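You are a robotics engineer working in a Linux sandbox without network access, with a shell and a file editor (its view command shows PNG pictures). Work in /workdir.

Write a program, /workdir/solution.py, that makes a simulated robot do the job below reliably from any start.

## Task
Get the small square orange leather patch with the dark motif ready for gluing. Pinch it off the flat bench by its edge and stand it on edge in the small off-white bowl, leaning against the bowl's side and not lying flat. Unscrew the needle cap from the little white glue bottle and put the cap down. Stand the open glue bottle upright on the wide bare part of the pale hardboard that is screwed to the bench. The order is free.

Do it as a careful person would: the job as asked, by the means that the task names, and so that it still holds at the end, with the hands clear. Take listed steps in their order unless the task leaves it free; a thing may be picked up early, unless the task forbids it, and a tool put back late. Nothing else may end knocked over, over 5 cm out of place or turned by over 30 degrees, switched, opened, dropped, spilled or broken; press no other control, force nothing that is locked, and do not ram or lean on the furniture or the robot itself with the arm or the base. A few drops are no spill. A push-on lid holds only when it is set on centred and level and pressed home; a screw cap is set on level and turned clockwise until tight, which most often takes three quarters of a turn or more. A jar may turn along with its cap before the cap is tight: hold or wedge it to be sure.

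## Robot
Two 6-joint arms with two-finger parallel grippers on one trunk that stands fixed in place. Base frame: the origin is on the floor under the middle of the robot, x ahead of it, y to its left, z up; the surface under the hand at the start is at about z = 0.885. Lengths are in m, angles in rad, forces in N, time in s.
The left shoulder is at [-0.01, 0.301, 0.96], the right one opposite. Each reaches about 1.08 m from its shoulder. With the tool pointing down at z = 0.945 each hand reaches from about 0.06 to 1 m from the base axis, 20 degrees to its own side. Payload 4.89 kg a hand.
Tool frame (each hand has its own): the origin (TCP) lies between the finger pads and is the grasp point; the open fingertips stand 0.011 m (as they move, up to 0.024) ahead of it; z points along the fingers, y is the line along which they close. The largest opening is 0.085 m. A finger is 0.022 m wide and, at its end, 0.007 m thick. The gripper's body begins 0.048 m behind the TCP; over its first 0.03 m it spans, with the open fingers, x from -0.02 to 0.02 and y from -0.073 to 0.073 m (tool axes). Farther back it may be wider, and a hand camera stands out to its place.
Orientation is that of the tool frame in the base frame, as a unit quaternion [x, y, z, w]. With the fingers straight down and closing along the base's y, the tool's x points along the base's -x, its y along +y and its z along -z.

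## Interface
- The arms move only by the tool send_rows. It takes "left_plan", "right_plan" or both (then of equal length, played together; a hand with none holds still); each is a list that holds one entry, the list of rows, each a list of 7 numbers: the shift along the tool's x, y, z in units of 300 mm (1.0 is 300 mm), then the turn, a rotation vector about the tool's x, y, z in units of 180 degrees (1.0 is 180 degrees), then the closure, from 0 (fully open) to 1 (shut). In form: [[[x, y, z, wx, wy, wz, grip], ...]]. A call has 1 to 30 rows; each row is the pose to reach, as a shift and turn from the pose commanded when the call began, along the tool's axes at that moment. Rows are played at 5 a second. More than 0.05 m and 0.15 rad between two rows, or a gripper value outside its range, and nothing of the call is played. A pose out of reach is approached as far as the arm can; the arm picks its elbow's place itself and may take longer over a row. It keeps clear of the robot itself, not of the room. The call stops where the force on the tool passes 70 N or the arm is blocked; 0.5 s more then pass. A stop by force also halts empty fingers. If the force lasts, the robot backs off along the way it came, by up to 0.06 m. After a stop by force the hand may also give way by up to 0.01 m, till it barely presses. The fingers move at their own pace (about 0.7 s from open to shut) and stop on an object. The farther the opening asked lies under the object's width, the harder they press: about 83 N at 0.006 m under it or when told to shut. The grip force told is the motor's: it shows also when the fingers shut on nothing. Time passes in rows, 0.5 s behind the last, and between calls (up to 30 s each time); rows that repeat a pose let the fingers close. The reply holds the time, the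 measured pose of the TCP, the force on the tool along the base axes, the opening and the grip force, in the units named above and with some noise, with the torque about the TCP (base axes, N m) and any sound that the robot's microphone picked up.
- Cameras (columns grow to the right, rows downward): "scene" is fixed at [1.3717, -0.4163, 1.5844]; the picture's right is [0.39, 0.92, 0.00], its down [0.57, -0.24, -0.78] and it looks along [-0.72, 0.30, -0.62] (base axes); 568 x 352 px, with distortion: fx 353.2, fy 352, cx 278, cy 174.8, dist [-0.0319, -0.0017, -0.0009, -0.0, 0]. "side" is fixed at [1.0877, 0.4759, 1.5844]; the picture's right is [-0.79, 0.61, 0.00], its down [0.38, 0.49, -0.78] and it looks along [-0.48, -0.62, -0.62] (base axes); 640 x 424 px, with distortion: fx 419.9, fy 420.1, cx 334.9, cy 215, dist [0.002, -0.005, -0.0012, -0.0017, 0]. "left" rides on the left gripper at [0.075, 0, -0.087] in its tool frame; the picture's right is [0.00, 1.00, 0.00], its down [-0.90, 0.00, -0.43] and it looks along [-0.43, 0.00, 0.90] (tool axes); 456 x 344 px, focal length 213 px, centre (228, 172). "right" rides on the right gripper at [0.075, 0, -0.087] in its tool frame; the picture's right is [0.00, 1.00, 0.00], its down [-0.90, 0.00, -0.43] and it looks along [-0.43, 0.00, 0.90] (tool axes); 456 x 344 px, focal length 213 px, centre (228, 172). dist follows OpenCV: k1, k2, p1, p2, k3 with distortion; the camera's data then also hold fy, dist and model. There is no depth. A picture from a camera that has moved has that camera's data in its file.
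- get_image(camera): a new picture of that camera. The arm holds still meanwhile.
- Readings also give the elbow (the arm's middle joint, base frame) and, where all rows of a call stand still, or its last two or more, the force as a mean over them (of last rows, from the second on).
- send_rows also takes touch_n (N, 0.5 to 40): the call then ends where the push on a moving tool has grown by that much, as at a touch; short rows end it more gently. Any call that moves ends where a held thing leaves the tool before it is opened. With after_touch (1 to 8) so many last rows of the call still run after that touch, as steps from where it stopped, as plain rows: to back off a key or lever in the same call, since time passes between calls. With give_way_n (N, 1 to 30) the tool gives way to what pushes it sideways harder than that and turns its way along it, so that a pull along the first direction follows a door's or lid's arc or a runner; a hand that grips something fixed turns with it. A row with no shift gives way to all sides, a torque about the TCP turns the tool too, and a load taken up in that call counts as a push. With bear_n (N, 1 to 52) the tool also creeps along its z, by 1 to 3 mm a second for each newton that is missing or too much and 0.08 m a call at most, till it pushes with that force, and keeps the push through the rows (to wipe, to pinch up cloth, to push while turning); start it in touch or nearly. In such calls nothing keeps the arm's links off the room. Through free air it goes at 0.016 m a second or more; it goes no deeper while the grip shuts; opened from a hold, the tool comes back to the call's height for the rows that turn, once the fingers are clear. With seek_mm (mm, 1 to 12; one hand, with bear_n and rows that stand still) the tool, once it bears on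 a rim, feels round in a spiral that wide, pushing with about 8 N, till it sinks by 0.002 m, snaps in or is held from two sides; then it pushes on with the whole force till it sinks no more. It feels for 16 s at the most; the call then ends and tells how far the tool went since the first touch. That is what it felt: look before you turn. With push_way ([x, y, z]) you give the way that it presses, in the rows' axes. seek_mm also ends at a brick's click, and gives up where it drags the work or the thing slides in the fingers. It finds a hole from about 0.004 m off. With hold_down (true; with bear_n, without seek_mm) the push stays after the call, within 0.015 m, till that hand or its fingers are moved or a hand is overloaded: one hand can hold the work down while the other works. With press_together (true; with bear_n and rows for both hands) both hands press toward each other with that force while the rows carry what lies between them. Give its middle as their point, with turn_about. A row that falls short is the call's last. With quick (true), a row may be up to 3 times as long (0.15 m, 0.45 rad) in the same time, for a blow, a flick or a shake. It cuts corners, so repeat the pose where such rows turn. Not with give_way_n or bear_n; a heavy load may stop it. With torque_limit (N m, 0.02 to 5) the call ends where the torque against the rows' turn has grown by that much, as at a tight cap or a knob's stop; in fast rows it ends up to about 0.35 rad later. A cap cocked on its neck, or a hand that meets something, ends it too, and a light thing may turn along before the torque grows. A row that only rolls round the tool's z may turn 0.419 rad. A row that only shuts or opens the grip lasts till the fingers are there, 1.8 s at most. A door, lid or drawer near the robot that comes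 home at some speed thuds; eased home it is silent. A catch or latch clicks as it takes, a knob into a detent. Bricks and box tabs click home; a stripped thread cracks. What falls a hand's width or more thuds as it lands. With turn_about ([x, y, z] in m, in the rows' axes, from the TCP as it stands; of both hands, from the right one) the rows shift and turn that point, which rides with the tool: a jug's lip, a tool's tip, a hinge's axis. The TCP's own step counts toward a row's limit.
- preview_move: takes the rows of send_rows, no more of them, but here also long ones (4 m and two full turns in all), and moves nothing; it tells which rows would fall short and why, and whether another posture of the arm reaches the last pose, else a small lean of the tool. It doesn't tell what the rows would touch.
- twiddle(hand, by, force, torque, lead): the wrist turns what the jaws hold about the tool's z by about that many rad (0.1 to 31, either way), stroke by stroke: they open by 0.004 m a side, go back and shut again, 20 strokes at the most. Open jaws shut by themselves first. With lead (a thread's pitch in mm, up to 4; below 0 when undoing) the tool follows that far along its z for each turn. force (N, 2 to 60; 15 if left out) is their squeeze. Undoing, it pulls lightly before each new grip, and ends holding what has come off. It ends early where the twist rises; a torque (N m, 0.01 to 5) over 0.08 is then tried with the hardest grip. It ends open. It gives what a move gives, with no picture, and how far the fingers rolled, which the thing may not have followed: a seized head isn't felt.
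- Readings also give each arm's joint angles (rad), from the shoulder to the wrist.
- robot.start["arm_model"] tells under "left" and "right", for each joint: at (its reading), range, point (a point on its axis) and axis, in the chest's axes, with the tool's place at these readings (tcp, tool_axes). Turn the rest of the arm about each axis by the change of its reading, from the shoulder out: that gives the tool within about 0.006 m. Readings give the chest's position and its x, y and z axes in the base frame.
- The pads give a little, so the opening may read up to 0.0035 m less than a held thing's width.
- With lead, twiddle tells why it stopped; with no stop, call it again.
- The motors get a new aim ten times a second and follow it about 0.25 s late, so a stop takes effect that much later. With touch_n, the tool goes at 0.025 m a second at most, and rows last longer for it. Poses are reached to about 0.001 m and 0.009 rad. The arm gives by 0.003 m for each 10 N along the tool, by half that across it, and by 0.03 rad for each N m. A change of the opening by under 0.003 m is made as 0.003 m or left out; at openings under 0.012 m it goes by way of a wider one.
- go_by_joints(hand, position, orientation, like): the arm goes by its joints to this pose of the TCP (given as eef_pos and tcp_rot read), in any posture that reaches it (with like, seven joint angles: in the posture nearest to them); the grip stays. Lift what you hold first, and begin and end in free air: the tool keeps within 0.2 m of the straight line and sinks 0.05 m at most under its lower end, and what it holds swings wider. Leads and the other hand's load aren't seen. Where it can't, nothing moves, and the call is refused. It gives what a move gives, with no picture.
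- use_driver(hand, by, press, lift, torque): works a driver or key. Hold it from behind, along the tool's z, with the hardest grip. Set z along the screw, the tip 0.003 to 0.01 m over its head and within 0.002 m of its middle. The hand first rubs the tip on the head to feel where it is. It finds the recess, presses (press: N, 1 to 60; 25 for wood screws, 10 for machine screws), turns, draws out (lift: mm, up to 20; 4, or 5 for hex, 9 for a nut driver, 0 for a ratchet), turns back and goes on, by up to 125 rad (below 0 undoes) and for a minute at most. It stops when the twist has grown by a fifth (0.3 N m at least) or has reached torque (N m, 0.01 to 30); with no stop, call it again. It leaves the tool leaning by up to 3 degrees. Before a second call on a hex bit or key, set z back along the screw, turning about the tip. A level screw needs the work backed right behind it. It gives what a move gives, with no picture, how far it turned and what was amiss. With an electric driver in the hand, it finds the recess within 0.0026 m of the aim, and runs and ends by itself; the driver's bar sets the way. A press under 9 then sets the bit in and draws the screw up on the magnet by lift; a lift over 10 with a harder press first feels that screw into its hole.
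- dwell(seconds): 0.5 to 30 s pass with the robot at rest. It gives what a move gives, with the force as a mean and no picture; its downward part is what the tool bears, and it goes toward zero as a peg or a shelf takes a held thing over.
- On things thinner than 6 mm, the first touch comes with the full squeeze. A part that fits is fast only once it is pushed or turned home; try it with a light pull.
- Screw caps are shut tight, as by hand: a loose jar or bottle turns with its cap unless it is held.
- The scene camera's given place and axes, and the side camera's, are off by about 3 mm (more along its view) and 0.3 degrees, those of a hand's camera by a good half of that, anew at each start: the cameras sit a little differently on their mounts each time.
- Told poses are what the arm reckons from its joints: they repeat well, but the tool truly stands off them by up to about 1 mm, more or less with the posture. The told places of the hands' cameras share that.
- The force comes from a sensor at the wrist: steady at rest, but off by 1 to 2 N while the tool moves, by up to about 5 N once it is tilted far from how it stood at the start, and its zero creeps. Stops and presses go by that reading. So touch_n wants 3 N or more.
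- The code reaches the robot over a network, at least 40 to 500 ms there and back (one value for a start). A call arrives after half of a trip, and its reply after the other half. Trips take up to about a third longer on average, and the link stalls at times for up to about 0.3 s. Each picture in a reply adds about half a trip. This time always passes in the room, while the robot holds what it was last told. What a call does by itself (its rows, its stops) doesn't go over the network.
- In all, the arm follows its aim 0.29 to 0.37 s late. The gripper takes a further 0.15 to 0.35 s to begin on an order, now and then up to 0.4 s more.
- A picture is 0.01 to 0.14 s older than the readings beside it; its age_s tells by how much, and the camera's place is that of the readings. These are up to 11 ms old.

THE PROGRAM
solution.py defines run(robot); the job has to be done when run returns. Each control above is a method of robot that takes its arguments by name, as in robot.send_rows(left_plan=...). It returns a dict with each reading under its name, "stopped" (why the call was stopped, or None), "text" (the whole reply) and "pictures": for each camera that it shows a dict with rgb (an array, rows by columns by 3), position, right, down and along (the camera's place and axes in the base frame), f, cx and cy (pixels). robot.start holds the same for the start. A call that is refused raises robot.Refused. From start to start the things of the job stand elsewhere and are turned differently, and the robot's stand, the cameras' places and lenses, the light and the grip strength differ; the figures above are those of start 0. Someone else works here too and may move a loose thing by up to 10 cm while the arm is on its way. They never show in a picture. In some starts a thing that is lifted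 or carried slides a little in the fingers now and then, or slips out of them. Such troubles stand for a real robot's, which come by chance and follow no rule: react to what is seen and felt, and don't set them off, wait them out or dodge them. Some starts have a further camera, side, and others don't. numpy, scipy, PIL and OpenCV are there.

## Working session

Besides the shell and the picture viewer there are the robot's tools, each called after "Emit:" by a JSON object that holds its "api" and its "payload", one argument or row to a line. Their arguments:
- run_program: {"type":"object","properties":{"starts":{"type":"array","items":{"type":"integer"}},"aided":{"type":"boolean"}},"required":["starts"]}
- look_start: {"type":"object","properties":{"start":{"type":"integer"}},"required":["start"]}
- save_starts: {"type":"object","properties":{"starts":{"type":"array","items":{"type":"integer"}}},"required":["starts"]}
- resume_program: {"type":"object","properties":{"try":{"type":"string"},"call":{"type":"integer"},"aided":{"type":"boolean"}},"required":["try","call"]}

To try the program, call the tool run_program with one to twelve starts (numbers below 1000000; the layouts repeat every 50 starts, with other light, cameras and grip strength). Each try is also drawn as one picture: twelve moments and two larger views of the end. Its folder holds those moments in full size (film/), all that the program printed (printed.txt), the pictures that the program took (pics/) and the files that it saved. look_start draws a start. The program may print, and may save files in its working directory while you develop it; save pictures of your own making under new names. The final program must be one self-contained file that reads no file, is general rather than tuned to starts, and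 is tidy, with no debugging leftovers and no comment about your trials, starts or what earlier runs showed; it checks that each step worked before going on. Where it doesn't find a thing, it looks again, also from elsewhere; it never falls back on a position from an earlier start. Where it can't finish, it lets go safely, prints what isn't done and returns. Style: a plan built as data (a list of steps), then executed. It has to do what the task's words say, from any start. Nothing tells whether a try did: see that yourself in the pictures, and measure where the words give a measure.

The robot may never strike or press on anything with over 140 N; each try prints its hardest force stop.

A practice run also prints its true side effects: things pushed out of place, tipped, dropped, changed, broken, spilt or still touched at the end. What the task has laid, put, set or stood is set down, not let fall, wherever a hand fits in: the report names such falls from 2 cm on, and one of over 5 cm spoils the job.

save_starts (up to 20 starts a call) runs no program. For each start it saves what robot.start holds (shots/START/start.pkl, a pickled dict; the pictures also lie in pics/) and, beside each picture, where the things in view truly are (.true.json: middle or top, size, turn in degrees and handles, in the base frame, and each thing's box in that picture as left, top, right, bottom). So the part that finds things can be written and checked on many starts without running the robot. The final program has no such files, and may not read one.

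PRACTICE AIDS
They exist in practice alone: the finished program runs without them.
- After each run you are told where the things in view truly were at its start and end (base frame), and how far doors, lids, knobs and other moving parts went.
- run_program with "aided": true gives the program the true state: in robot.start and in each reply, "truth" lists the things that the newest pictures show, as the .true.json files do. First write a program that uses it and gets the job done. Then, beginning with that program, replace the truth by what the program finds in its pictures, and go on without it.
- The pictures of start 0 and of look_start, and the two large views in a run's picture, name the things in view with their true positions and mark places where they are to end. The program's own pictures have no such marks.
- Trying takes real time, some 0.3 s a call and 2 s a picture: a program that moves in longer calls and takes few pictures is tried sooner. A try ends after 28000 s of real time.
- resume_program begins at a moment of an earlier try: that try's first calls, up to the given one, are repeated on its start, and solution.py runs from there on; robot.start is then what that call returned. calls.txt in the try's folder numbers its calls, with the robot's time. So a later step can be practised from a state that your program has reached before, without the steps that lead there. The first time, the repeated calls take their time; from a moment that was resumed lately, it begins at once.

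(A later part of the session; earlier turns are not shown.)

```bash
cd /workdir; cat > tab.py <<'E'
import json,pickle,glob,os
for s in range(50):
    if not os.path.exists(f'shots/{s}'): continue
    d=pickle.load(open(f'shots/{s}/start.pkl','rb'))
    T={}
    for f in glob.glob(f'shots/{s}/pics/*.true.json'):
        for t in json.load(open(f))['things']: T[t['name']]=t
    def g(n):
        t=T.get(n)
        if not t: return 'none'
        return f"{t.get('centre',t.get('top'))} {t['size']} y{t['yaw']}"
    print(s,'P',g('square leather patch'),'| D',g('dye dish'),'| B',g('glue bottle'),'| H',g('bare hardboard'))
print()
for s in range(50):
    if not os.path.exists(f'shots/{s}'): continue
    d=pickle.load(open(f'shots/{s}/start.pkl','rb'))
    T={}
    for f in glob.glob(f'shots/{s}/pics/*.true.json'):
        for t in json.load(open(f))['things']: T[t['name']]=t
    print(s,d['left_eef_pos'],d['right_eef_pos'],d['chest position'],list(d['pictures']),d['pictures']['scene']['position'],d['pictures']['scene']['rgb'].shape[:2],d['pictures']['left']['rgb'].shape[:2],d['pictures']['left']['f'],len(T))
E
python3 tab.py
```

```text
0 P [0.518, -0.206, 0.886] [0.061, 0.063, 0.002] y-45.0 | D [0.361, -0.402, 0.903] [0.076, 0.074, 0.035] y79.0 | B [0.988, 0.091, 0.923] [0.03, 0.03, 0.066] y-90.0 | H [0.76, -0.425, 0.888] [0.18, 0.26] y-90.0
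1 P [0.368, -0.161, 0.886] [0.061, 0.063, 0.002] y-35.0 | D [0.513, -0.044, 0.903] [0.076, 0.074, 0.035] y91.0 | B [0.988, 0.191, 0.923] [0.03, 0.03, 0.066] y-90.0 | H [0.76, -0.325, 0.888] [0.18, 0.26] y-90.0
2 P [0.307, 0.011, 0.886] [0.061, 0.063, 0.002] y118.0 | D [0.452, -0.217, 0.903] [0.076, 0.074, 0.035] y-86.0 | B [0.938, 0.141, 0.923] [0.03, 0.03, 0.066] y-90.0 | H [0.71, -0.375, 0.888] [0.18, 0.26] y-90.0
3 P [0.319, -0.055, 0.886] [0.061, 0.063, 0.002] y-102.0 | D [0.384, -0.473, 0.903] [0.076, 0.074, 0.035] y-169.0 | B [0.988, 0.141, 0.923] [0.03, 0.03, 0.066] y-90.0 | H [0.76, -0.375, 0.888] [0.18, 0.26] y-90.0
4 P [0.447, 0.203, 0.886] [0.061, 0.063, 0.002] y-54.0 | D [0.394, -0.032, 0.903] [0.076, 0.074, 0.035] y35.0 | B [0.938, 0.191, 0.923] [0.03, 0.03, 0.066] y-90.0 | H [0.71, -0.325, 0.888] [0.18, 0.26] y-90.0
5 P [0.345, -0.091, 0.886] [0.061, 0.063, 0.002] y29.0 | D [0.456, -0.138, 0.903] [0.076, 0.074, 0.035] y-60.0 | B [0.938, 0.141, 0.923] [0.03, 0.03, 0.066] y-90.0 | H [0.71, -0.375, 0.888] [0.18, 0.26] y-90.0
6 P [0.504, 0.055, 0.886] [0.061, 0.063, 0.002] y-156.0 | D [0.47, -0.086, 0.903] [0.076, 0.074, 0.035] y-158.0 | B [0.988, 0.141, 0.923] [0.03, 0.03, 0.066] y-90.0 | H [0.76, -0.375, 0.888] [0.18, 0.26] y-90.0
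7 P [0.352, 0.118, 0.886] [0.061, 0.063, 0.002] y2.0 | D [0.381, -0.46, 0.903] [0.076, 0.074, 0.035] y-108.0 | B [0.888, 0.141, 0.923] [0.03, 0.03, 0.066] y-90.0 | H [0.66, -0.375, 0.888] [0.18, 0.26] y-90.0
8 P [0.345, -0.076, 0.886] [0.061, 0.063, 0.002] y-154.0 | D [0.383, -0.358, 0.903] [0.076, 0.074, 0.035] y-18.0 | B [0.938, 0.091, 0.923] [0.03, 0.03, 0.066] y-90.0 | H [0.71, -0.425, 0.888] [0.18, 0.26] y-90.0
9 P [0.326, 0.018, 0.886] [0.061, 0.063, 0.002] y-162.0 | D [0.492, -0.055, 0.903] [0.076, 0.074, 0.035] y171.0 | B [0.938, 0.191, 0.923] [0.03, 0.03, 0.066] y-90.0 | H [0.71, -0.325, 0.888] [0.18, 0.26] y-90.0
10 P [0.443, -0.194, 0.886] [0.061, 0.063, 0.002] y176.0 | D [0.457, -0.451, 0.903] [0.076, 0.074, 0.035] y-62.0 | B [0.988, 0.141, 0.923] [0.03, 0.03, 0.066] y-90.0 | H [0.76, -0.375, 0.888] [0.18, 0.26] y-90.0
11 P [0.449, -0.084, 0.886] [0.061, 0.063, 0.002] y9.0 | D [0.488, -0.234, 0.903] [0.076, 0.074, 0.035] y-168.0 | B [0.938, 0.141, 0.923] [0.03, 0.03, 0.066] y-90.0 | H [0.71, -0.375, 0.888] [0.18, 0.26] y-90.0
12 P [0.499, -0.174, 0.888] [0.061, 0.063, 0.002] y-176.0 | D [0.399, -0.403, 0.903] [0.076, 0.074, 0.035] y113.0 | B [0.938, 0.191, 0.923] [0.03, 0.03, 0.066] y-90.0 | H [0.71, -0.325, 0.888] [0.18, 0.26] y-90.0
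13 P [0.421, -0.09, 0.886] [0.061, 0.063, 0.002] y-161.0 | D [0.34, -0.198, 0.903] [0.076, 0.074, 0.035] y140.0 | B [0.938, 0.091, 0.923] [0.03, 0.03, 0.066] y-90.0 | H [0.71, -0.425, 0.888] [0.18, 0.26] y-90.0
14 P [0.284, 0.02, 0.886] [0.061, 0.063, 0.002] y-178.0 | D [0.277, -0.161, 0.903] [0.076, 0.074, 0.035] y32.0 | B [0.888, 0.141, 0.923] [0.03, 0.03, 0.066] y-90.0 | H [0.66, -0.375, 0.888] [0.18, 0.26] y-90.0
15 P [0.409, -0.071, 0.886] [0.061, 0.063, 0.002] y-113.0 | D [0.325, -0.372, 0.903] [0.076, 0.074, 0.035] y138.0 | B [0.938, 0.191, 0.923] [0.03, 0.03, 0.066] y-90.0 | H [0.71, -0.325, 0.888] [0.18, 0.26] y-90.0
16 P [0.273, -0.131, 0.886] [0.061, 0.063, 0.002] y4.0 | D [0.359, -0.275, 0.903] [0.076, 0.074, 0.035] y-149.0 | B [0.938, 0.141, 0.923] [0.03, 0.03, 0.066] y-90.0 | H [0.71, -0.375, 0.888] [0.18, 0.26] y-90.0
17 P [0.474, -0.147, 0.886] [0.061, 0.063, 0.002] y148.0 | D [0.461, -0.396, 0.903] [0.076, 0.074, 0.035] y43.0 | B [0.938, 0.141, 0.923] [0.03, 0.03, 0.066] y-90.0 | H [0.71, -0.375, 0.888] [0.18, 0.26] y-90.0
18 P [0.388, -0.013, 0.886] [0.061, 0.063, 0.002] y16.0 | D [0.378, -0.506, 0.903] [0.076, 0.074, 0.035] y41.0 | B [0.938, 0.091, 0.923] [0.03, 0.03, 0.066] y-90.0 | H [0.71, -0.425, 0.888] [0.18, 0.26] y-90.0
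19 P [0.487, -0.061, 0.886] [0.061, 0.063, 0.002] y-84.0 | D [0.324, -0.329, 0.903] [0.076, 0.074, 0.035] y-106.0 | B [0.988, 0.141, 0.923] [0.03, 0.03, 0.066] y-90.0 | H [0.76, -0.375, 0.888] [0.18, 0.26] y-90.0
20 P [0.343, -0.281, 0.886] [0.061, 0.063, 0.002] y-138.0 | D [0.478, -0.154, 0.903] [0.076, 0.074, 0.035] y-158.0 | B [0.938, 0.141, 0.923] [0.03, 0.03, 0.066] y-90.0 | H [0.71, -0.375, 0.888] [0.18, 0.26] y-90.0
21 P [0.398, 0.197, 0.886] [0.061, 0.063, 0.002] y56.0 | D [0.323, -0.406, 0.903] [0.076, 0.074, 0.035] y88.0 | B [0.938, 0.191, 0.923] [0.03, 0.03, 0.066] y-90.0 | H [0.71, -0.325, 0.888] [0.18, 0.26] y-90.0
22 P [0.444, 0.026, 0.886] [0.061, 0.063, 0.002] y32.0 | D [0.384, -0.364, 0.903] [0.076, 0.074, 0.035] y-137.0 | B [0.938, 0.091, 0.923] [0.03, 0.03, 0.066] y-90.0 | H [0.71, -0.425, 0.888] [0.18, 0.26] y-90.0
23 P [0.28, 0.017, 0.886] [0.061, 0.063, 0.002] y-92.0 | D [0.341, -0.476, 0.903] [0.076, 0.074, 0.035] y-175.0 | B [0.938, 0.091, 0.923] [0.03, 0.03, 0.066] y-90.0 | H [0.71, -0.425, 0.888] [0.18, 0.26] y-90.0
24 P [0.479, -0.174, 0.886] [0.061, 0.063, 0.002] y83.0 | D [0.283, -0.156, 0.903] [0.076, 0.074, 0.035] y-83.0 | B [0.938, 0.141, 0.923] [0.03, 0.03, 0.066] y-90.0 | H [0.71, -0.375, 0.888] [0.18, 0.26] y-90.0
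25 P [0.433, 0.051, 0.886] [0.061, 0.063, 0.002] y-117.0 | D [0.44, -0.155, 0.903] [0.076, 0.074, 0.035] y78.0 | B [0.938, 0.191, 0.923] [0.03, 0.03, 0.066] y-90.0 | H [0.71, -0.325, 0.888] [0.18, 0.26] y-90.0
26 P [0.466, 0.083, 0.886] [0.061, 0.063, 0.002] y-104.0 | D [0.329, -0.332, 0.903] [0.076, 0.074, 0.035] y129.0 | B [0.938, 0.241, 0.923] [0.03, 0.03, 0.066] y-90.0 | H [0.71, -0.275, 0.888] [0.18, 0.26] y-90.0
27 P [0.401, -0.09, 0.886] [0.061, 0.063, 0.002] y-179.0 | D [0.512, -0.374, 0.903] [0.076, 0.074, 0.035] y111.0 | B [0.988, 0.091, 0.923] [0.03, 0.03, 0.066] y-90.0 | H [0.76, -0.425, 0.888] [0.18, 0.26] y-90.0
28 P [0.464, -0.15, 0.886] [0.061, 0.063, 0.002] y4.0 | D [0.457, -0.338, 0.903] [0.076, 0.074, 0.035] y105.0 | B [0.988, 0.141, 0.923] [0.03, 0.03, 0.066] y-90.0 | H [0.76, -0.375, 0.888] [0.18, 0.26] y-90.0
29 P [0.366, 0.134, 0.886] [0.061, 0.063, 0.002] y-146.0 | D [0.293, -0.246, 0.903] [0.076, 0.074, 0.035] y140.0 | B [0.938, 0.141, 0.923] [0.03, 0.03, 0.066] y-90.0 | H [0.71, -0.375, 0.888] [0.18, 0.26] y-90.0
30 P [0.326, -0.013, 0.886] [0.061, 0.063, 0.002] y-8.0 | D [0.428, -0.071, 0.903] [0.076, 0.074, 0.035] y-98.0 | B [0.938, 0.141, 0.923] [0.03, 0.03, 0.066] y-90.0 | H [0.71, -0.375, 0.888] [0.18, 0.26] y-90.0
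31 P [0.43, 0.144, 0.886] [0.061, 0.063, 0.002] y-114.0 | D [0.346, -0.34, 0.903] [0.076, 0.074, 0.035] y160.0 | B [0.938, 0.191, 0.923] [0.03, 0.03, 0.066] y-90.0 | H [0.71, -0.325, 0.888] [0.18, 0.26] y-90.0
32 P [0.285, 0.179, 0.886] [0.061, 0.063, 0.002] y69.0 | D [0.316, -0.436, 0.903] [0.076, 0.074, 0.035] y-128.0 | B [0.888, 0.141, 0.923] [0.03, 0.03, 0.066] y-90.0 | H [0.66, -0.375, 0.888] [0.18, 0.26] y-90.0
33 P [0.285, 0.153, 0.886] [0.061, 0.063, 0.002] y-180.0 | D [0.441, -0.127, 0.903] [0.076, 0.074, 0.035] y-137.0 | B [0.938, 0.191, 0.923] [0.03, 0.03, 0.066] y-90.0 | H [0.71, -0.325, 0.888] [0.18, 0.26] y-90.0
34 P [0.299, 0.122, 0.886] [0.061, 0.063, 0.002] y81.0 | D [0.441, -0.111, 0.903] [0.076, 0.074, 0.035] y-117.0 | B [0.938, 0.141, 0.923] [0.03, 0.03, 0.066] y-90.0 | H [0.71, -0.375, 0.888] [0.18, 0.26] y-90.0
35 P [0.408, 0.06, 0.886] [0.061, 0.063, 0.002] y131.0 | D [0.43, -0.072, 0.903] [0.076, 0.074, 0.035] y1.0 | B [0.988, 0.091, 0.923] [0.03, 0.03, 0.066] y-90.0 | H [0.76, -0.425, 0.888] [0.18, 0.26] y-90.0
36 P [0.468, -0.15, 0.886] [0.061, 0.063, 0.002] y-59.0 | D [0.35, -0.364, 0.903] [0.076, 0.074, 0.035] y56.0 | B [0.988, 0.141, 0.923] [0.03, 0.03, 0.066] y-90.0 | H [0.76, -0.375, 0.888] [0.18, 0.26] y-90.0
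37 P [0.323, -0.031, 0.886] [0.061, 0.063, 0.002] y122.0 | D [0.314, -0.346, 0.903] [0.076, 0.074, 0.035] y162.0 | B [0.888, 0.141, 0.923] [0.03, 0.03, 0.066] y-90.0 | H [0.66, -0.375, 0.888] [0.18, 0.26] y-90.0
38 P [0.323, -0.109, 0.886] [0.061, 0.063, 0.002] y-117.0 | D [0.349, -0.218, 0.903] [0.076, 0.074, 0.035] y112.0 | B [0.938, 0.141, 0.923] [0.03, 0.03, 0.066] y-90.0 | H [0.71, -0.375, 0.888] [0.18, 0.26] y-90.0
39 P [0.45, 0.077, 0.886] [0.061, 0.063, 0.002] y107.0 | D [0.302, -0.015, 0.903] [0.076, 0.074, 0.035] y145.0 | B [0.938, 0.191, 0.923] [0.03, 0.03, 0.066] y-90.0 | H [0.71, -0.325, 0.888] [0.18, 0.26] y-90.0

0 [0.3799, 0.0781, 1.2292] [0.5922, -0.5255, 1.1717] [-0.0, 0.0002, 0.9599] ['scene', 'right', 'left', 'side'] [ 1.3717 -0.4163  1.5844] (352, 568) (344, 456) 213.3 9
1 [0.453, 0.1411, 1.1977] [0.4923, -0.2688, 1.2326] [-0.0001, 0.0001, 0.9601] ['scene', 'right', 'left', 'side'] [1.1004 0.0987 1.8853] (352, 568) (344, 456) 213.3 7
2 [0.4488, 0.1538, 1.2212] [0.5133, -0.2251, 1.2027] [0.0, 0.0, 0.96] ['scene', 'right', 'left', 'side'] [1.1348 0.2841 1.7158] (352, 568) (344, 456) 213.3 8
3 [0.4693, 0.0694, 1.1556] [0.48, -0.2898, 1.1768] [0.0002, 0.0, 0.9601] ['scene', 'right', 'left', 'side'] [ 1.3303 -0.1161  1.7108] (352, 568) (344, 456) 213.3 9
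4 [0.5744, 0.3231, 1.1949] [0.5909, -0.2494, 1.1332] [0.0001, -0.0001, 0.9601] ['scene', 'right', 'left', 'side'] [1.122  0.5558 1.5365] (352, 568) (344, 456) 213.3 12
5 [0.5336, 0.1714, 1.1713] [0.5092, -0.233, 1.1898] [-0.0001, -0.0, 0.9601] ['scene', 'right', 'left', 'side'] [ 0.9032 -0.7787  1.7205] (352, 568) (344, 456) 213.3 10
6 [0.522, 0.2035, 1.2009] [0.5011, -0.2522, 1.2158] [-0.0001, -0.0, 0.96] ['scene', 'right', 'left', 'side'] [0.827  0.6307 1.5914] (352, 568) (344, 456) 213.3 7
7 [0.4532, 0.1403, 1.2078] [0.4889, -0.2747, 1.2107] [0.0, -0.0001, 0.9602] ['scene', 'right', 'left', 'side'] [ 0.8977 -0.604   1.8373] (352, 568) (344, 456) 213.3 10
8 [0.4693, 0.0689, 1.1464] [0.4898, -0.2706, 1.1497] [-0.0, 0.0002, 0.96] ['scene', 'right', 'left', 'side'] [1.1814 0.2145 1.6741] (352, 568) (344, 456) 213.3 10
9 [0.4306, 0.1977, 1.2367] [0.5903, -0.2938, 1.1785] [0.0003, 0.0001, 0.96] ['scene', 'right', 'left', 'side'] [0.9896 0.2309 1.8791] (352, 568) (344, 456) 213.3 12
10 [0.4597, 0.1161, 1.219] [0.568, -0.3135, 1.19] [-0.0001, -0.0001, 0.9601] ['scene', 'right', 'left', 'side'] [1.446  0.2233 2.0072] (352, 568) (344, 456) 213.3 10
11 [0.4642, 0.0975, 1.2062] [0.4774, -0.2945, 1.1742] [-0.0, 0.0, 0.9599] ['scene', 'right', 'left', 'side'] [ 1.1677 -0.1339  1.8046] (352, 568) (344, 456) 213.3 10
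12 [0.5294, 0.1841, 1.1621] [0.5001, -0.2542, 1.187] [-0.0001, -0.0, 0.96] ['scene', 'right', 'left', 'side'] [1.1612 0.4209 1.6089] (352, 568) (344, 456) 213.3 10
13 [0.5327, 0.1743, 1.1449] [0.6038, -0.3991, 1.1491] [0.0, 0.0, 0.9599] ['scene', 'right', 'left', 'side'] [ 1.351  -0.0268  1.5595] (352, 568) (344, 456) 213.3 10
14 [0.5129, 0.2262, 1.2082] [0.5058, -0.2421, 1.2211] [-0.0001, -0.0, 0.9599] ['scene', 'right', 'left', 'side'] [ 1.2448 -0.1607  1.659 ] (352, 568) (344, 456) 213.3 10
15 [0.537, 0.1603, 1.1626] [0.5376, -0.2812, 1.2131] [-0.0, -0.0, 0.96] ['scene', 'right', 'left', 'side'] [ 1.3556 -0.8958  1.741 ] (352, 568) (344, 456) 213.3 10
16 [0.5486, 0.1146, 1.1333] [0.5423, -0.2822, 1.1326] [-0.0001, -0.0001, 0.9601] ['scene', 'right', 'left', 'side'] [ 1.2884 -0.1471  1.6833] (352, 568) (344, 456) 213.3 10
17 [0.4595, 0.1161, 1.205] [0.5772, -0.3287, 1.158] [-0.0, -0.0, 0.9599] ['scene', 'right', 'left', 'side'] [1.0626 0.3244 1.726 ] (352, 568) (344, 456) 213.3 11
18 [0.4679, 0.0736, 1.1482] [0.5374, -0.365, 1.1587] [-0.0001, -0.0, 0.96] ['scene', 'right', 'left', 'side'] [0.9933 0.3705 1.715 ] (352, 568) (344, 456) 213.3 10
19 [0.5301, 0.1823, 1.137] [0.628, -0.4352, 1.1532] [0.0001, -0.0001, 0.96] ['scene', 'right', 'left', 'side'] [ 1.3552 -0.421   1.5928] (352, 568) (344, 456) 213.3 10
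20 [0.4461, 0.1607, 1.2291] [0.4751, -0.2972, 1.211] [0.0, 0.0002, 0.9599] ['scene', 'right', 'left', 'side'] [ 1.3342 -0.2057  1.6175] (352, 568) (344, 456) 213.3 9
21 [0.5057, 0.2417, 1.1851] [0.4856, -0.2811, 1.1608] [0.0001, 0.0, 0.9602] ['scene', 'right', 'left', 'side'] [0.9734 0.5434 1.6736] (352, 568) (344, 456) 213.3 10
22 [0.5369, 0.1614, 1.1581] [0.4923, -0.2682, 1.1667] [-0.0, -0.0001, 0.96] ['scene', 'right', 'left', 'side'] [ 1.1399 -0.6377  1.6632] (352, 568) (344, 456) 213.3 10
23 [0.4579, 0.1239, 1.1973] [0.4628, -0.3792, 1.1423] [-0.0001, 0.0001, 0.9599] ['scene', 'right', 'left', 'side'] [ 1.065  -0.7278  1.681 ] (352, 568) (344, 456) 213.3 10
24 [0.4645, 0.096, 1.1707] [0.6319, -0.4547, 1.1481] [-0.0001, -0.0, 0.9598] ['scene', 'right', 'left', 'side'] [1.031  0.3706 1.7489] (352, 568) (344, 456) 213.3 10
25 [0.4498, 0.1503, 1.2355] [0.5314, -0.1782, 1.1706] [0.0, 0.0001, 0.9601] ['scene', 'right', 'left', 'side'] [ 1.2167 -0.4085  1.7037] (352, 568) (344, 456) 213.3 9
26 [0.5113, 0.2298, 1.1418] [0.4943, -0.2649, 1.1748] [-0.0001, -0.0001, 0.96] ['scene', 'right', 'left', 'side'] [ 1.0404 -0.7094  1.6275] (352, 568) (344, 456) 213.3 10
27 [0.4611, 0.1102, 1.1967] [0.4747, -0.2982, 1.2006] [-0.0, 0.0001, 0.9602] ['scene', 'right', 'left', 'side'] [ 1.2736 -0.4411  1.7021] (352, 568) (344, 456) 213.3 6
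28 [0.5306, 0.1806, 1.1767] [0.5079, -0.3824, 1.2384] [0.0, -0.0, 0.9601] ['scene', 'right', 'left', 'side'] [1.2591 0.0066 1.752 ] (352, 568) (344, 456) 213.3 10
29 [0.5147, 0.2223, 1.1339] [0.5138, -0.2222, 1.1441] [-0.0001, -0.0001, 0.96] ['scene', 'right', 'left', 'side'] [ 0.1172 -0.8414  2.1364] (352, 568) (344, 456) 213.3 10
30 [0.5398, 0.1508, 1.1743] [0.5236, -0.2007, 1.1959] [-0.0003, 0.0001, 0.9601] ['scene', 'right', 'left', 'side'] [1.3626 0.0704 1.5405] (352, 568) (344, 456) 213.3 10
31 [0.4574, 0.1259, 1.1924] [0.5009, -0.2517, 1.1502] [0.0, 0.0001, 0.96] ['scene', 'right', 'left', 'side'] [1.0881 0.4297 1.6822] (352, 568) (344, 456) 213.3 10
32 [0.5307, 0.1788, 1.1668] [0.4802, -0.2892, 1.1893] [-0.0002, -0.0, 0.9598] ['scene', 'right', 'left', 'side'] [ 1.0436 -0.6908  1.6921] (352, 568) (344, 456) 213.3 10
33 [0.5991, 0.321, 1.1499] [0.5312, -0.1779, 1.1372] [-0.0001, -0.0, 0.96] ['scene', 'right', 'left', 'side'] [1.3352 0.0414 1.5767] (352, 568) (344, 456) 213.3 10
34 [0.4524, 0.1426, 1.2242] [0.5918, -0.224, 1.1347] [0.0, 0.0001, 0.96] ['scene', 'right', 'left', 'side'] [1.001  0.5203 1.626 ] (352, 568) (344, 456) 213.3 10
35 [0.4484, 0.1544, 1.2367] [0.4969, -0.2588, 1.2002] [0.0001, 0.0, 0.9599] ['scene', 'right', 'left', 'side'] [ 0.9289 -0.8733  1.6542] (352, 568) (344, 456) 213.3 5
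36 [0.5467, 0.1242, 1.1391] [0.5043, -0.3905, 1.2167] [-0.0001, -0.0, 0.9598] ['scene', 'right', 'left', 'side'] [1.1771 0.1162 1.8033] (352, 568) (344, 456) 213.3 10
37 [0.5473, 0.1206, 1.1385] [0.4978, -0.2577, 1.2291] [0.0, -0.0001, 0.9598] ['scene', 'right', 'left', 'side'] [ 1.3075 -0.7325  1.9154] (352, 568) (344, 456) 213.3 10
38 [0.3734, 0.1062, 1.2386] [0.5624, -0.3099, 1.1338] [-0.0001, 0.0, 0.9601] ['scene', 'right', 'left', 'side'] [1.0956 0.4386 1.6228] (352, 568) (344, 456) 213.3 10
39 [0.5235, 0.2913, 1.228] [0.4384, -0.1817, 1.2345] [-0.0001, 0.0001, 0.9601] ['scene', 'right', 'left', 'side'] [0.9805 0.3932 1.8004] (352, 568) (344, 456) 213.3 8
```

```bash
cd /workdir; mkdir -p v; cat > mont.py <<'E'
import pickle,sys,cv2,numpy as np
def load(s): return pickle.load(open(f'shots/{s}/start.pkl','rb'))
def mont(ims,cols,name):
    h=max(i.shape[0] for i in ims); w=max(i.shape[1] for i in ims)
    rows=(len(ims)+cols-1)//cols
    M=np.zeros((rows*h,cols*w,3),np.uint8)
    for k,i in enumerate(ims):
        M[k//cols*h:k//cols*h+i.shape[0],k%cols*w:k%cols*w+i.shape[1]]=i
    cv2.imwrite(name,M[:,:,::-1])
if __name__=='__main__':
    d=load(0)
    mont([cv2.resize(d['pictures'][c]['rgb'],None,fx=2,fy=2,interpolation=cv2.INTER_CUBIC) for c in ['side']],1,'v/a.png')
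    mont([load(s)['pictures']['scene']['rgb'] for s in range(1,10)],3,'v/b.png')
    mont([load(s)['pictures'][c]['rgb'] for s in range(1,7) for c in ['right','left']],4,'v/c.png')
E
python3 mont.py
```

```text
(no output)
```

View /workdir/v/a.png

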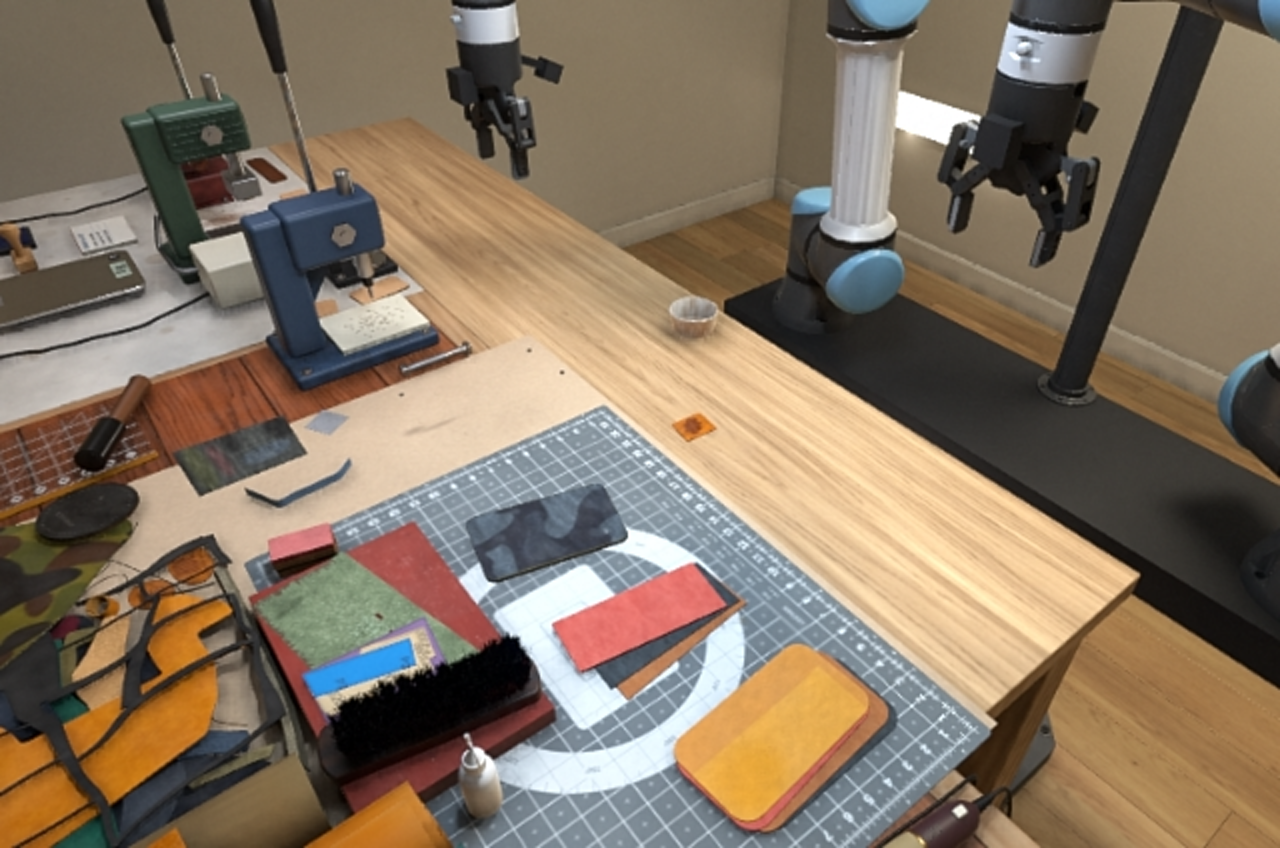

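View /workdir/v/b.png

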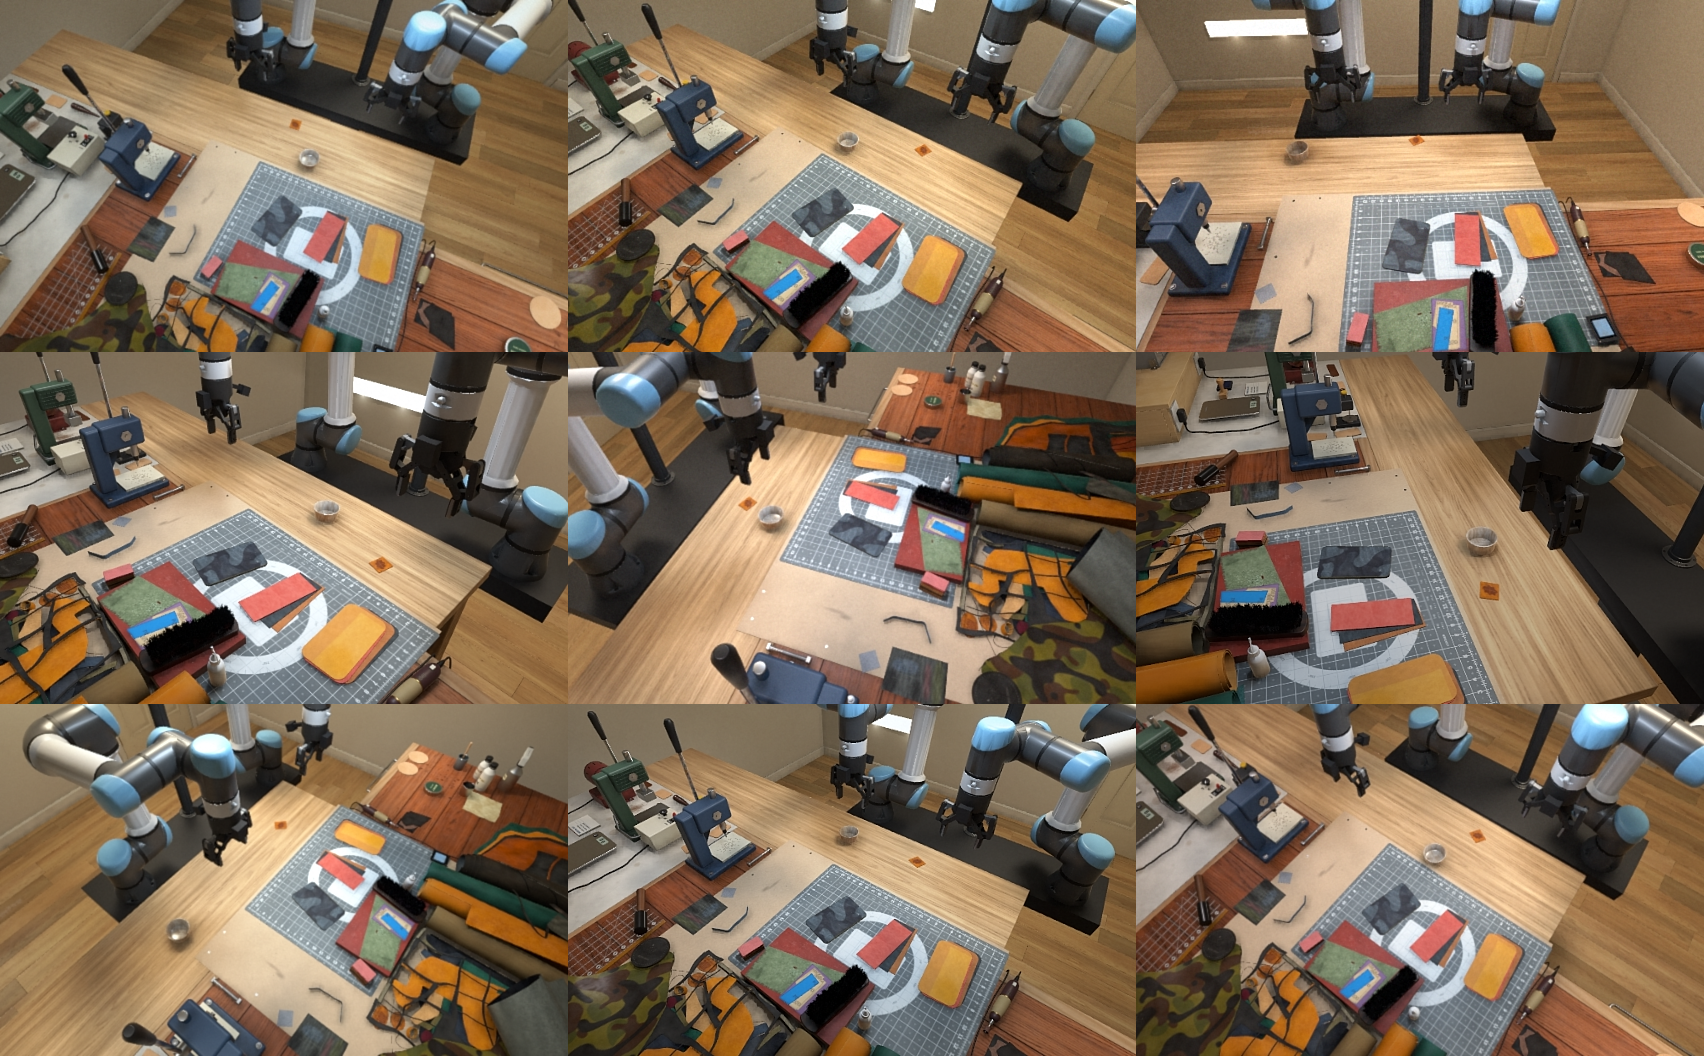

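View /workdir/v/c.png

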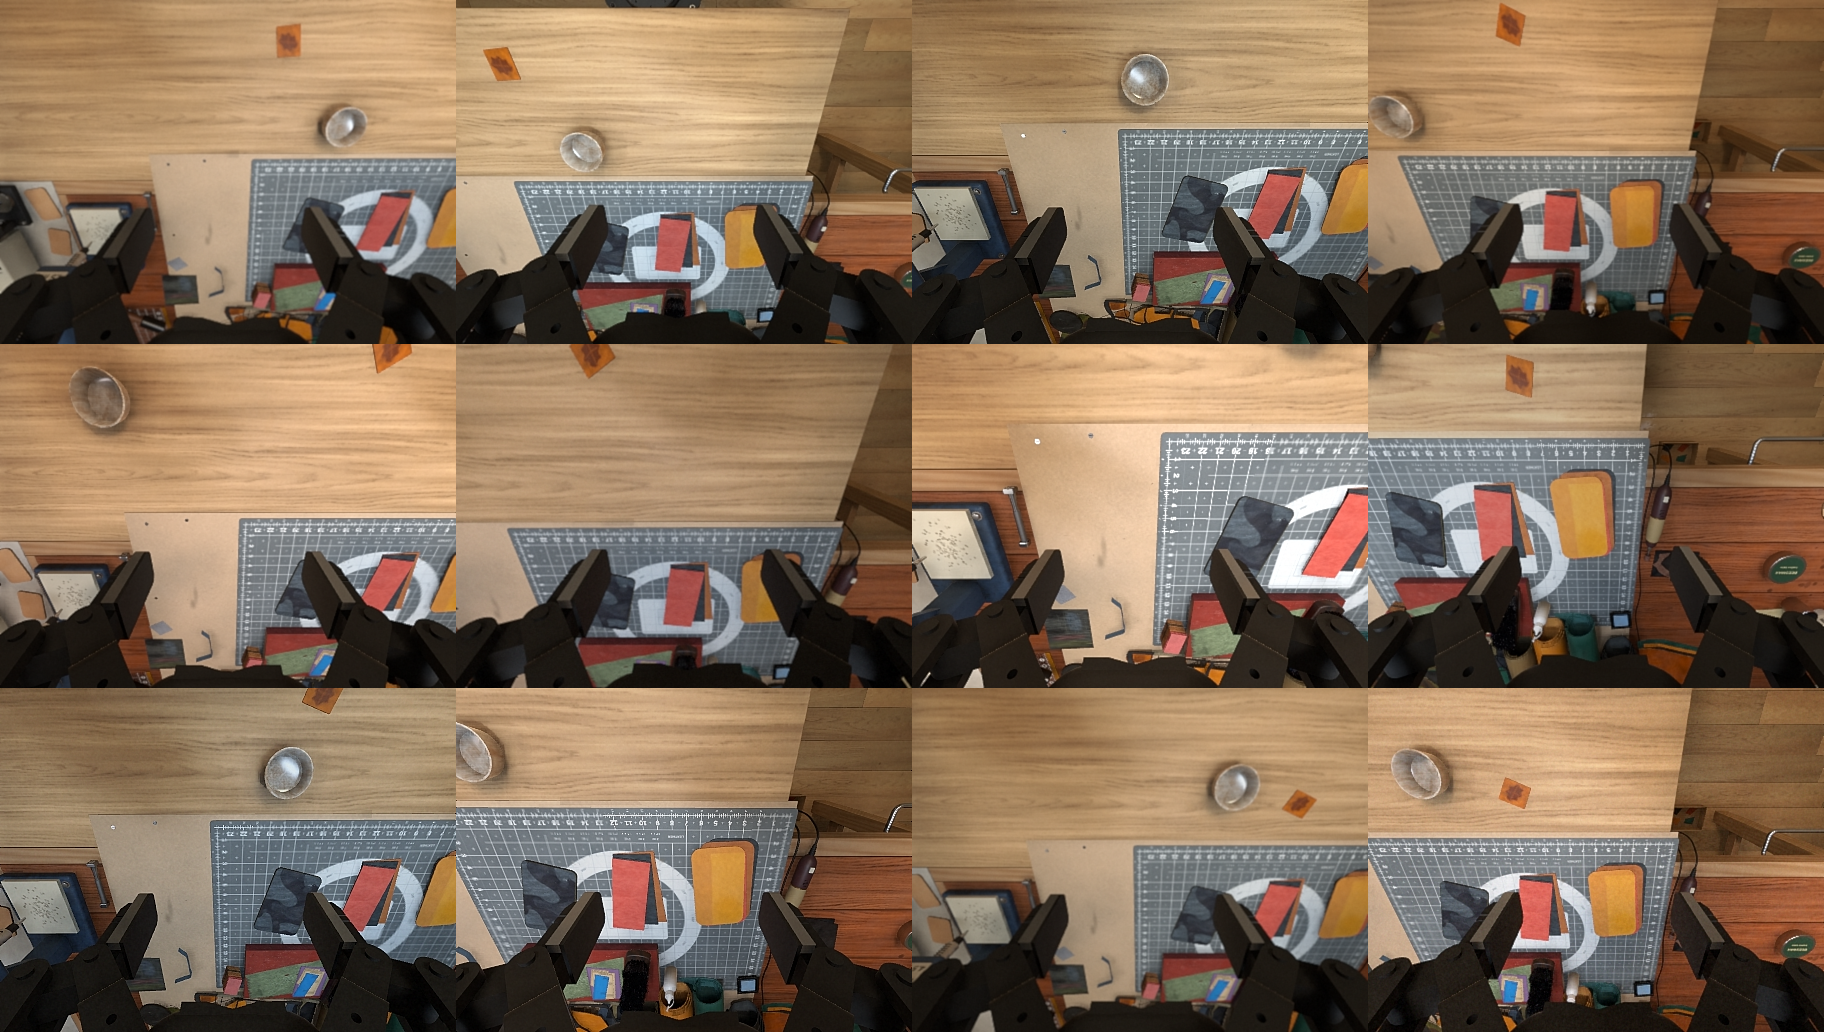

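```bash
cd /workdir; cat > lib.py <<'E'
import numpy as np, cv2, pickle
from scipy.spatial.transform import Rotation as Rot
np.set_printoptions(precision=4,suppress=True,linewidth=160)
A=np.array
def rv(v): return Rot.from_rotvec(v).as_matrix()
def logr(R): return Rot.from_matrix(R).as_rotvec()
DOWN=np.diag([-1.,1,-1])
def ori(head=0,tilt=0,roll=0):
    "degrees; fingers lean towards heading by tilt; roll 0: camera on the lower side"
    return rv([0,0,np.radians(head)])@rv([0,-np.radians(tilt),0])@DOWN@rv([0,0,np.radians(roll)])
class Kin:
    def __init__(s,m):
        s.at=A(m['at']);s.rng=A(m['range']);s.pt=A(m['point'])+[0,0,.96];s.ax=A(m['axis'])
        s.p=A(m['tcp'])+[0,0,.96];s.R=Rot.from_matrix(A(m['tool_axes']).T).as_matrix()
        s.J=[0,1,3,4,5,6]
    def fk(s,q,jac=False):
        R=np.eye(3);t=np.zeros(3);P=[];X=[]
        for j in s.J:
            a=s.ax[j]/np.linalg.norm(s.ax[j]);P.append(R@s.pt[j]+t);X.append(R@a)
            Q=cv2.Rodrigues(a*(q[j]-s.at[j]))[0];t=t+R@(s.pt[j]-Q@s.pt[j]);R=R@Q
        p=R@s.p+t;Rt=R@s.R
        if jac:
            X=A(X);P=A(P);return p,Rt,np.vstack([np.cross(X,p-P).T,X.T]),P
        return p,Rt
    def ik(s,p,R,q):
        q=A(q,float)
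        for i in range(60):
            a,B,J,_=s.fk(q,True);e=np.r_[p-a,logr(R@B.T)]
            if np.linalg.norm(e)<1e-5:return q
            d=np.linalg.solve(J.T@J+1e-4*np.eye(6),J.T@e);d*=min(1,.4/np.abs(d).max());q[s.J]+=d
            q[3]=max(q[3],.02)
        return None
class Bot:
    def __init__(s,robot):
        s.r=robot;s.last=robot.start;s.cmd={};s.g={}
        for h in('left','right'):
            s.cmd[h]=s.pose(h);s.g[h]=float(np.clip(1-s.last[h+'_gripper_width']/.085,0,1))
            if s.last[h+'_gripper_force']>8:s.g[h]=min(1,s.g[h]+.04)
    def pose(s,h): return A(s.last[h+'_eef_pos']),Rot.from_quat(s.last[h+'_tcp_rot']).as_matrix()
    def rows(s,h,poses,g):
        p0,R0=s.cmd[h]
        return [[*map(float,R0.T@(p-p0)/.3),*map(float,logr(R0.T@R)/np.pi),float(g)] for p,R in poses]
    def path(s,h,p,R,step,rs,n=None):
        p0,R0=s.cmd[h];w=logr(R0.T@R)
        n=n or max(1,int(np.ceil(max(np.linalg.norm(p-p0)/step,np.linalg.norm(w)/rs))))
        return [(p0+(p-p0)*k/n,R0@rv(w*k/n)) for k in range(1,n+1)]
    def move(s,h,p=None,R=None,w=None,step=.04,rs=.13,hold=0,**kw):
        p=s.cmd[h][0] if p is None else A(p,float);R=s.cmd[h][1] if R is None else R
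        if w is not None:s.g[h]=float(np.clip(1-w/.085,0,1))
        P=s.path(h,p,R,step,rs);P+=[P[-1]]*hold
        while P:
            c,P=P[:22],P[22:]
            s.last=s.r.send_rows(**{h+'_plan':[s.rows(h,c,s.g[h])]},**kw)
            s.cmd[h]=c[-1]
            if s.last['stopped'] or np.linalg.norm(s.pose(h)[0]-c[-1][0])>.006 or 'bear_n' in kw:
                print('  stop:',h,s.last['stopped'],s.pose(h)[0],'aim',c[-1][0],[l for l in s.last['text'].split('\n') if not l.startswith(('left_','right_','chest','t:'))]);s.cmd[h]=s.pose(h);break
        return s.last
    def show(s,h,tag=''):
        l=s.last;print(tag,'t',l['t'],h,A(l[h+'_eef_pos']),'err',(s.pose(h)[0]-s.cmd[h][0])*1e3,'rerr',logr(s.cmd[h][1].T@s.pose(h)[1]),'F',l[h+'_contact_force'],'w',l[h+'_gripper_width'],'gf',l[h+'_gripper_force'],'q',l[h+'_joint angles'])
    def pic(s,c):
        s.last=s.r.get_image(camera=c);return s.last['pictures'][c]
    def truth(s,n):
        for t in s.last.get('truth',[]):
            if t['name']==n:return t
E
cat > e1.py <<'E'
def run(robot):
    b=Bot(robot)
    print(robot.start.keys()); print(robot.start.get('truth'))
    B=A([.988,.091,.915]);D=A([.361,-.402,.9]);P=A([.518,-.206,.886])
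    r=b.move('right',D+[.02,0,.12],ori());print(r['text'],r.keys(),r['pictures'].keys());b.pic('right')
    b.move('right',D+[.03,0,.06],ori());b.pic('right')
    b.move('right',P+[.03,0,.12],ori());b.move('right',P+[.03,0,.05],ori());b.pic('right')
    for w in (.06,.045,.03,.015,0,.085):
        b.move('right',w=w);b.show('right',w);b.pic('right')
    b.move('right',P+[0,-.1,.25],ori())
    R=ori(-15,45)
    b.move('left',B-R[:,2]*.25,R);b.show('left');b.pic('left')
    b.move('left',B-R[:,2]*.12,R);b.show('left');b.pic('left')
    b.move('left',B-R[:,2]*.07,R);b.show('left');b.pic('left');b.pic('side');b.pic('scene')
    r=robot.preview_move(left_plan=[b.rows('left',[(B,R),(B,ori(-15,30)),(B,ori(-15,20)),(B,ori(-15,10))],0)]);print(r)
E
cat lib.py e1.py > solution.py
```

```text
(no output)
```

Emit:
{"api": "run_program", "payload": {
  "starts": [0],
  "aided": true
}}

```text
start 0: the program ran to its end; ended at 25 s after 29 calls; force stops 0; side effects: none; picture: runs/003_start0/film.png
truly, at the start (base frame, m): square leather patch middle [0.518, -0.206, 0.886], turned -45.0 degrees; dye dish middle [0.361, -0.402, 0.903], turned 79.0 degrees; glue bottle middle [0.988, 0.091, 0.923], turned -90.0 degrees; bare hardboard top [0.76, -0.425, 0.888], turned -90.0 degrees; lever punch ram middle [0.76, -0.675, 1.066], slid to -0.0 (shut 0.0, open 0.036); lever punch lever middle [0.788, -0.729, 1.221], turned to -0.0 degrees (shut 0.0, open 90.0); rosette tooling stamp middle [0.725, -0.556, 0.893], turned -90.0 degrees; luggage tag blank middle [0.705, -0.815, 0.887], turned -80.0 degrees; sandpaper piece middle [0.905, -0.512, 0.888], its own corners [[0.877, -0.504, 0.888], [0.899, -0.543, 0.888], [0.933, -0.518, 0.888], [0.911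, -0.482, 0.888]], 100% lying open
truly, at the end (base frame, m): square leather patch middle [0.518, -0.206, 0.886], turned -45.0 degrees; dye dish middle [0.361, -0.402, 0.903], turned 79.0 degrees; glue bottle middle [0.988, 0.091, 0.923], turned -90.0 degrees; bare hardboard top [0.76, -0.425, 0.888], turned -90.0 degrees; needle cap middle [0.988, 0.092, 0.967], turned -90.0 degrees; horsehair brush middle [0.99, 0.008, 0.934], turned -100.0 degrees; grid mat middle [0.829, 0.0, 0.889], turned -90.0 degrees; P800 sandpaper piece middle [1.01, -0.07, 0.913], its own corners [[0.957, -0.029, 0.914], [0.948, -0.104, 0.914], [1.067, -0.112, 0.913], [1.069, -0.035, 0.913]], 100% lying open; P2000 sandpaper piece middle [0.993, -0.08, 0.914], its own corners [[0.96, -0.053, 0.914], [0.954, -0.092, 0.915], [1.013, -0.106, 0.914], [1.044, -0.067, 0.913]], 100% lying open; P320 sandpaper piece middle [1.02, -0.071, 0.915], its own corners [[0.974, -0.045, 0.915], [0.972, -0.089, 0.916], [1.069, -0.092, 0.914], [1.066, -0.056, 0.914]], 100% lying open; P1000 sandpaper piece middle [1.015, -0.072, 0.914], its own corners [[0.968, -0.04, 0.915], [0.964, -0.092, 0.915], [1.064, -0.104, 0.914], [1.064, -0.051, 0.914]], 100% lying open; extra-fine sandpaper piece middle [1.022, -0.082, 0.915], its own corners [[0.98, -0.054, 0.916], [0.971, -0.087, 0.916], [1.069, -0.11, 0.915], [1.068, -0.078, 0.915]], 100% lying open; leather pocket strip middle [0.767, 0.012, 0.895], turned -98.0 degrees; punching board middle [0.989, -0.089, 0.901], turned -90.0 degrees; leather pocket strip middle [0.765, 0.013, 0.894], turned -98.0 degrees; leather pocket strip middle [0.756, 0.025, 0.892], turned -90.0 degrees
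truly, parts that move: lever punch ram slides from 0 (shut) to 36 (open) mm: -0 at the start, -0 to -0 on the way, -0 at the end; lever punch lever turns from 0 (shut) to 90 (open) degrees: -0 at the start, -0 to -0 on the way, -0 at the end; top drawer slides from 0 (shut) to 475 (open) mm: 0 at the start, 0 to 0 on the way, 0 at the end; sanding drum turns from 0 (shut) to 360 (open) degrees: 0 at the start, 0 to 0 on the way, 0 at the end
ush', 'centre': [0.99, 0.008, 0.934], 'size': [0.057, 0.196, 0.044], 'yaw': -100.0, 'tilt': 1, 'foot_top_z': [0.912, 0.956]}, {'name': 'grid mat', 'centre': [0.829, 0.0, 0.889], 'size': [0.635, 0.483, 0.002], 'yaw': -90.0, 'tilt': 0, 'foot_top_z': [0.888, 0.89]}, {'name': 'P800 sandpaper piece', 'centre': [1.01, -0.07, 0.913], 'corners': [[1.069, -0.035, 0.913], [0.957, -0.029, 0.914], [0.948, -0.104, 0.914], [1.067, -0.112, 0.913]], 'top_z': 0.914, 'own_corners': [[0.957, -0.029, 0.914], [0.948, -0.104, 0.914], [1.067, -0.112, 0.913], [1.069, -0.035, 0.913]], 'lies_open': 1.0}, {'name': 'P2000 sandpaper piece', 'centre': [0.993, -0.08, 0.914], 'corners': [[1.044, -0.067, 0.913], [0.96, -0.053, 0.914], [0.954, -0.092, 0.915], [1.013, -0.106, 0.914]], 'top_z': 0.915, 'own_corners': [[0.96, -0.053, 0.914], [0.954, -0.092, 0.915], [1.013, -0.106, 0.914], [1.044, -0.067, 0.913]], 'lies_open': 1.0}, {'name': 'P320 sandpaper piece', 'centre': [1.02, -0.071, 0.915], 'corners': [[1.066, -0.056, 0.914], [0.974, -0.045, 0.915], [0.972, -0.089, 0.916], [1.069, -0.092, 0.914]], 'top_z': 0.916, 'own_corners': [[0.974, -0.045, 0.915], [0.972, -0.089, 0.916], [1.069, -0.092, 0.914], [1.066, -0.056, 0.914]], 'lies_open': 1.0}, {'name': 'P1000 sandpaper piece', 'centre': [1.015, -0.072, 0.914], 'corners': [[1.064, -0.051, 0.914], [0.968, -0.04, 0.915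], [0.964, -0.092, 0.915], [1.064, -0.104, 0.914]], 'top_z': 0.915, 'own_corners': [[0.968, -0.04, 0.915], [0.964, -0.092, 0.915], [1.064, -0.104, 0.914], [1.064, -0.051, 0.914]], 'lies_open': 1.0}, {'name': 'extra-fine sandpaper piece', 'centre': [1.022, -0.082, 0.915], 'corners': [[1.068, -0.078, 0.915], [0.98, -0.054, 0.916], [0.971, -0.087, 0.916], [1.069, -0.11, 0.915]], 'top_z': 0.916, 'own_corners': [[0.98, -0.054, 0.916], [0.971, -0.087, 0.916], [1.069, -0.11, 0.915], [1.068, -0.078, 0.915]], 'lies_open': 1.0}, {'name': 'leather pocket strip', 'centre': [0.767, 0.012, 0.895], 'size': [0.071, 0.169, 0.002], 'yaw': -98.0, 'tilt': 0, 'foot_top_z': [0.894, 0.896]}, {'name': 'punching board', 'centre': [0.989, -0.089, 0.901], 'size': [0.304, 0.182, 0.022], 'yaw': -90.0, 'tilt': 0, 'foot_top_z': [0.89, 0.912]}, {'name': 'leather pocket strip', 'centre': [0.756, 0.025, 0.892], 'size': [0.083, 0.17, 0.002], 'yaw': -90.0, 'tilt': 0, 'foot_top_z': [0.891, 0.893]}, {'name': 'leather pocket strip', 'centre': [0.753, 0.034, 0.89], 'size': [0.091, 0.169, 0.002], 'yaw': -86.0, 'tilt': 0, 'foot_top_z': [0.89, 0.891]}], 'pictures': {}}
```

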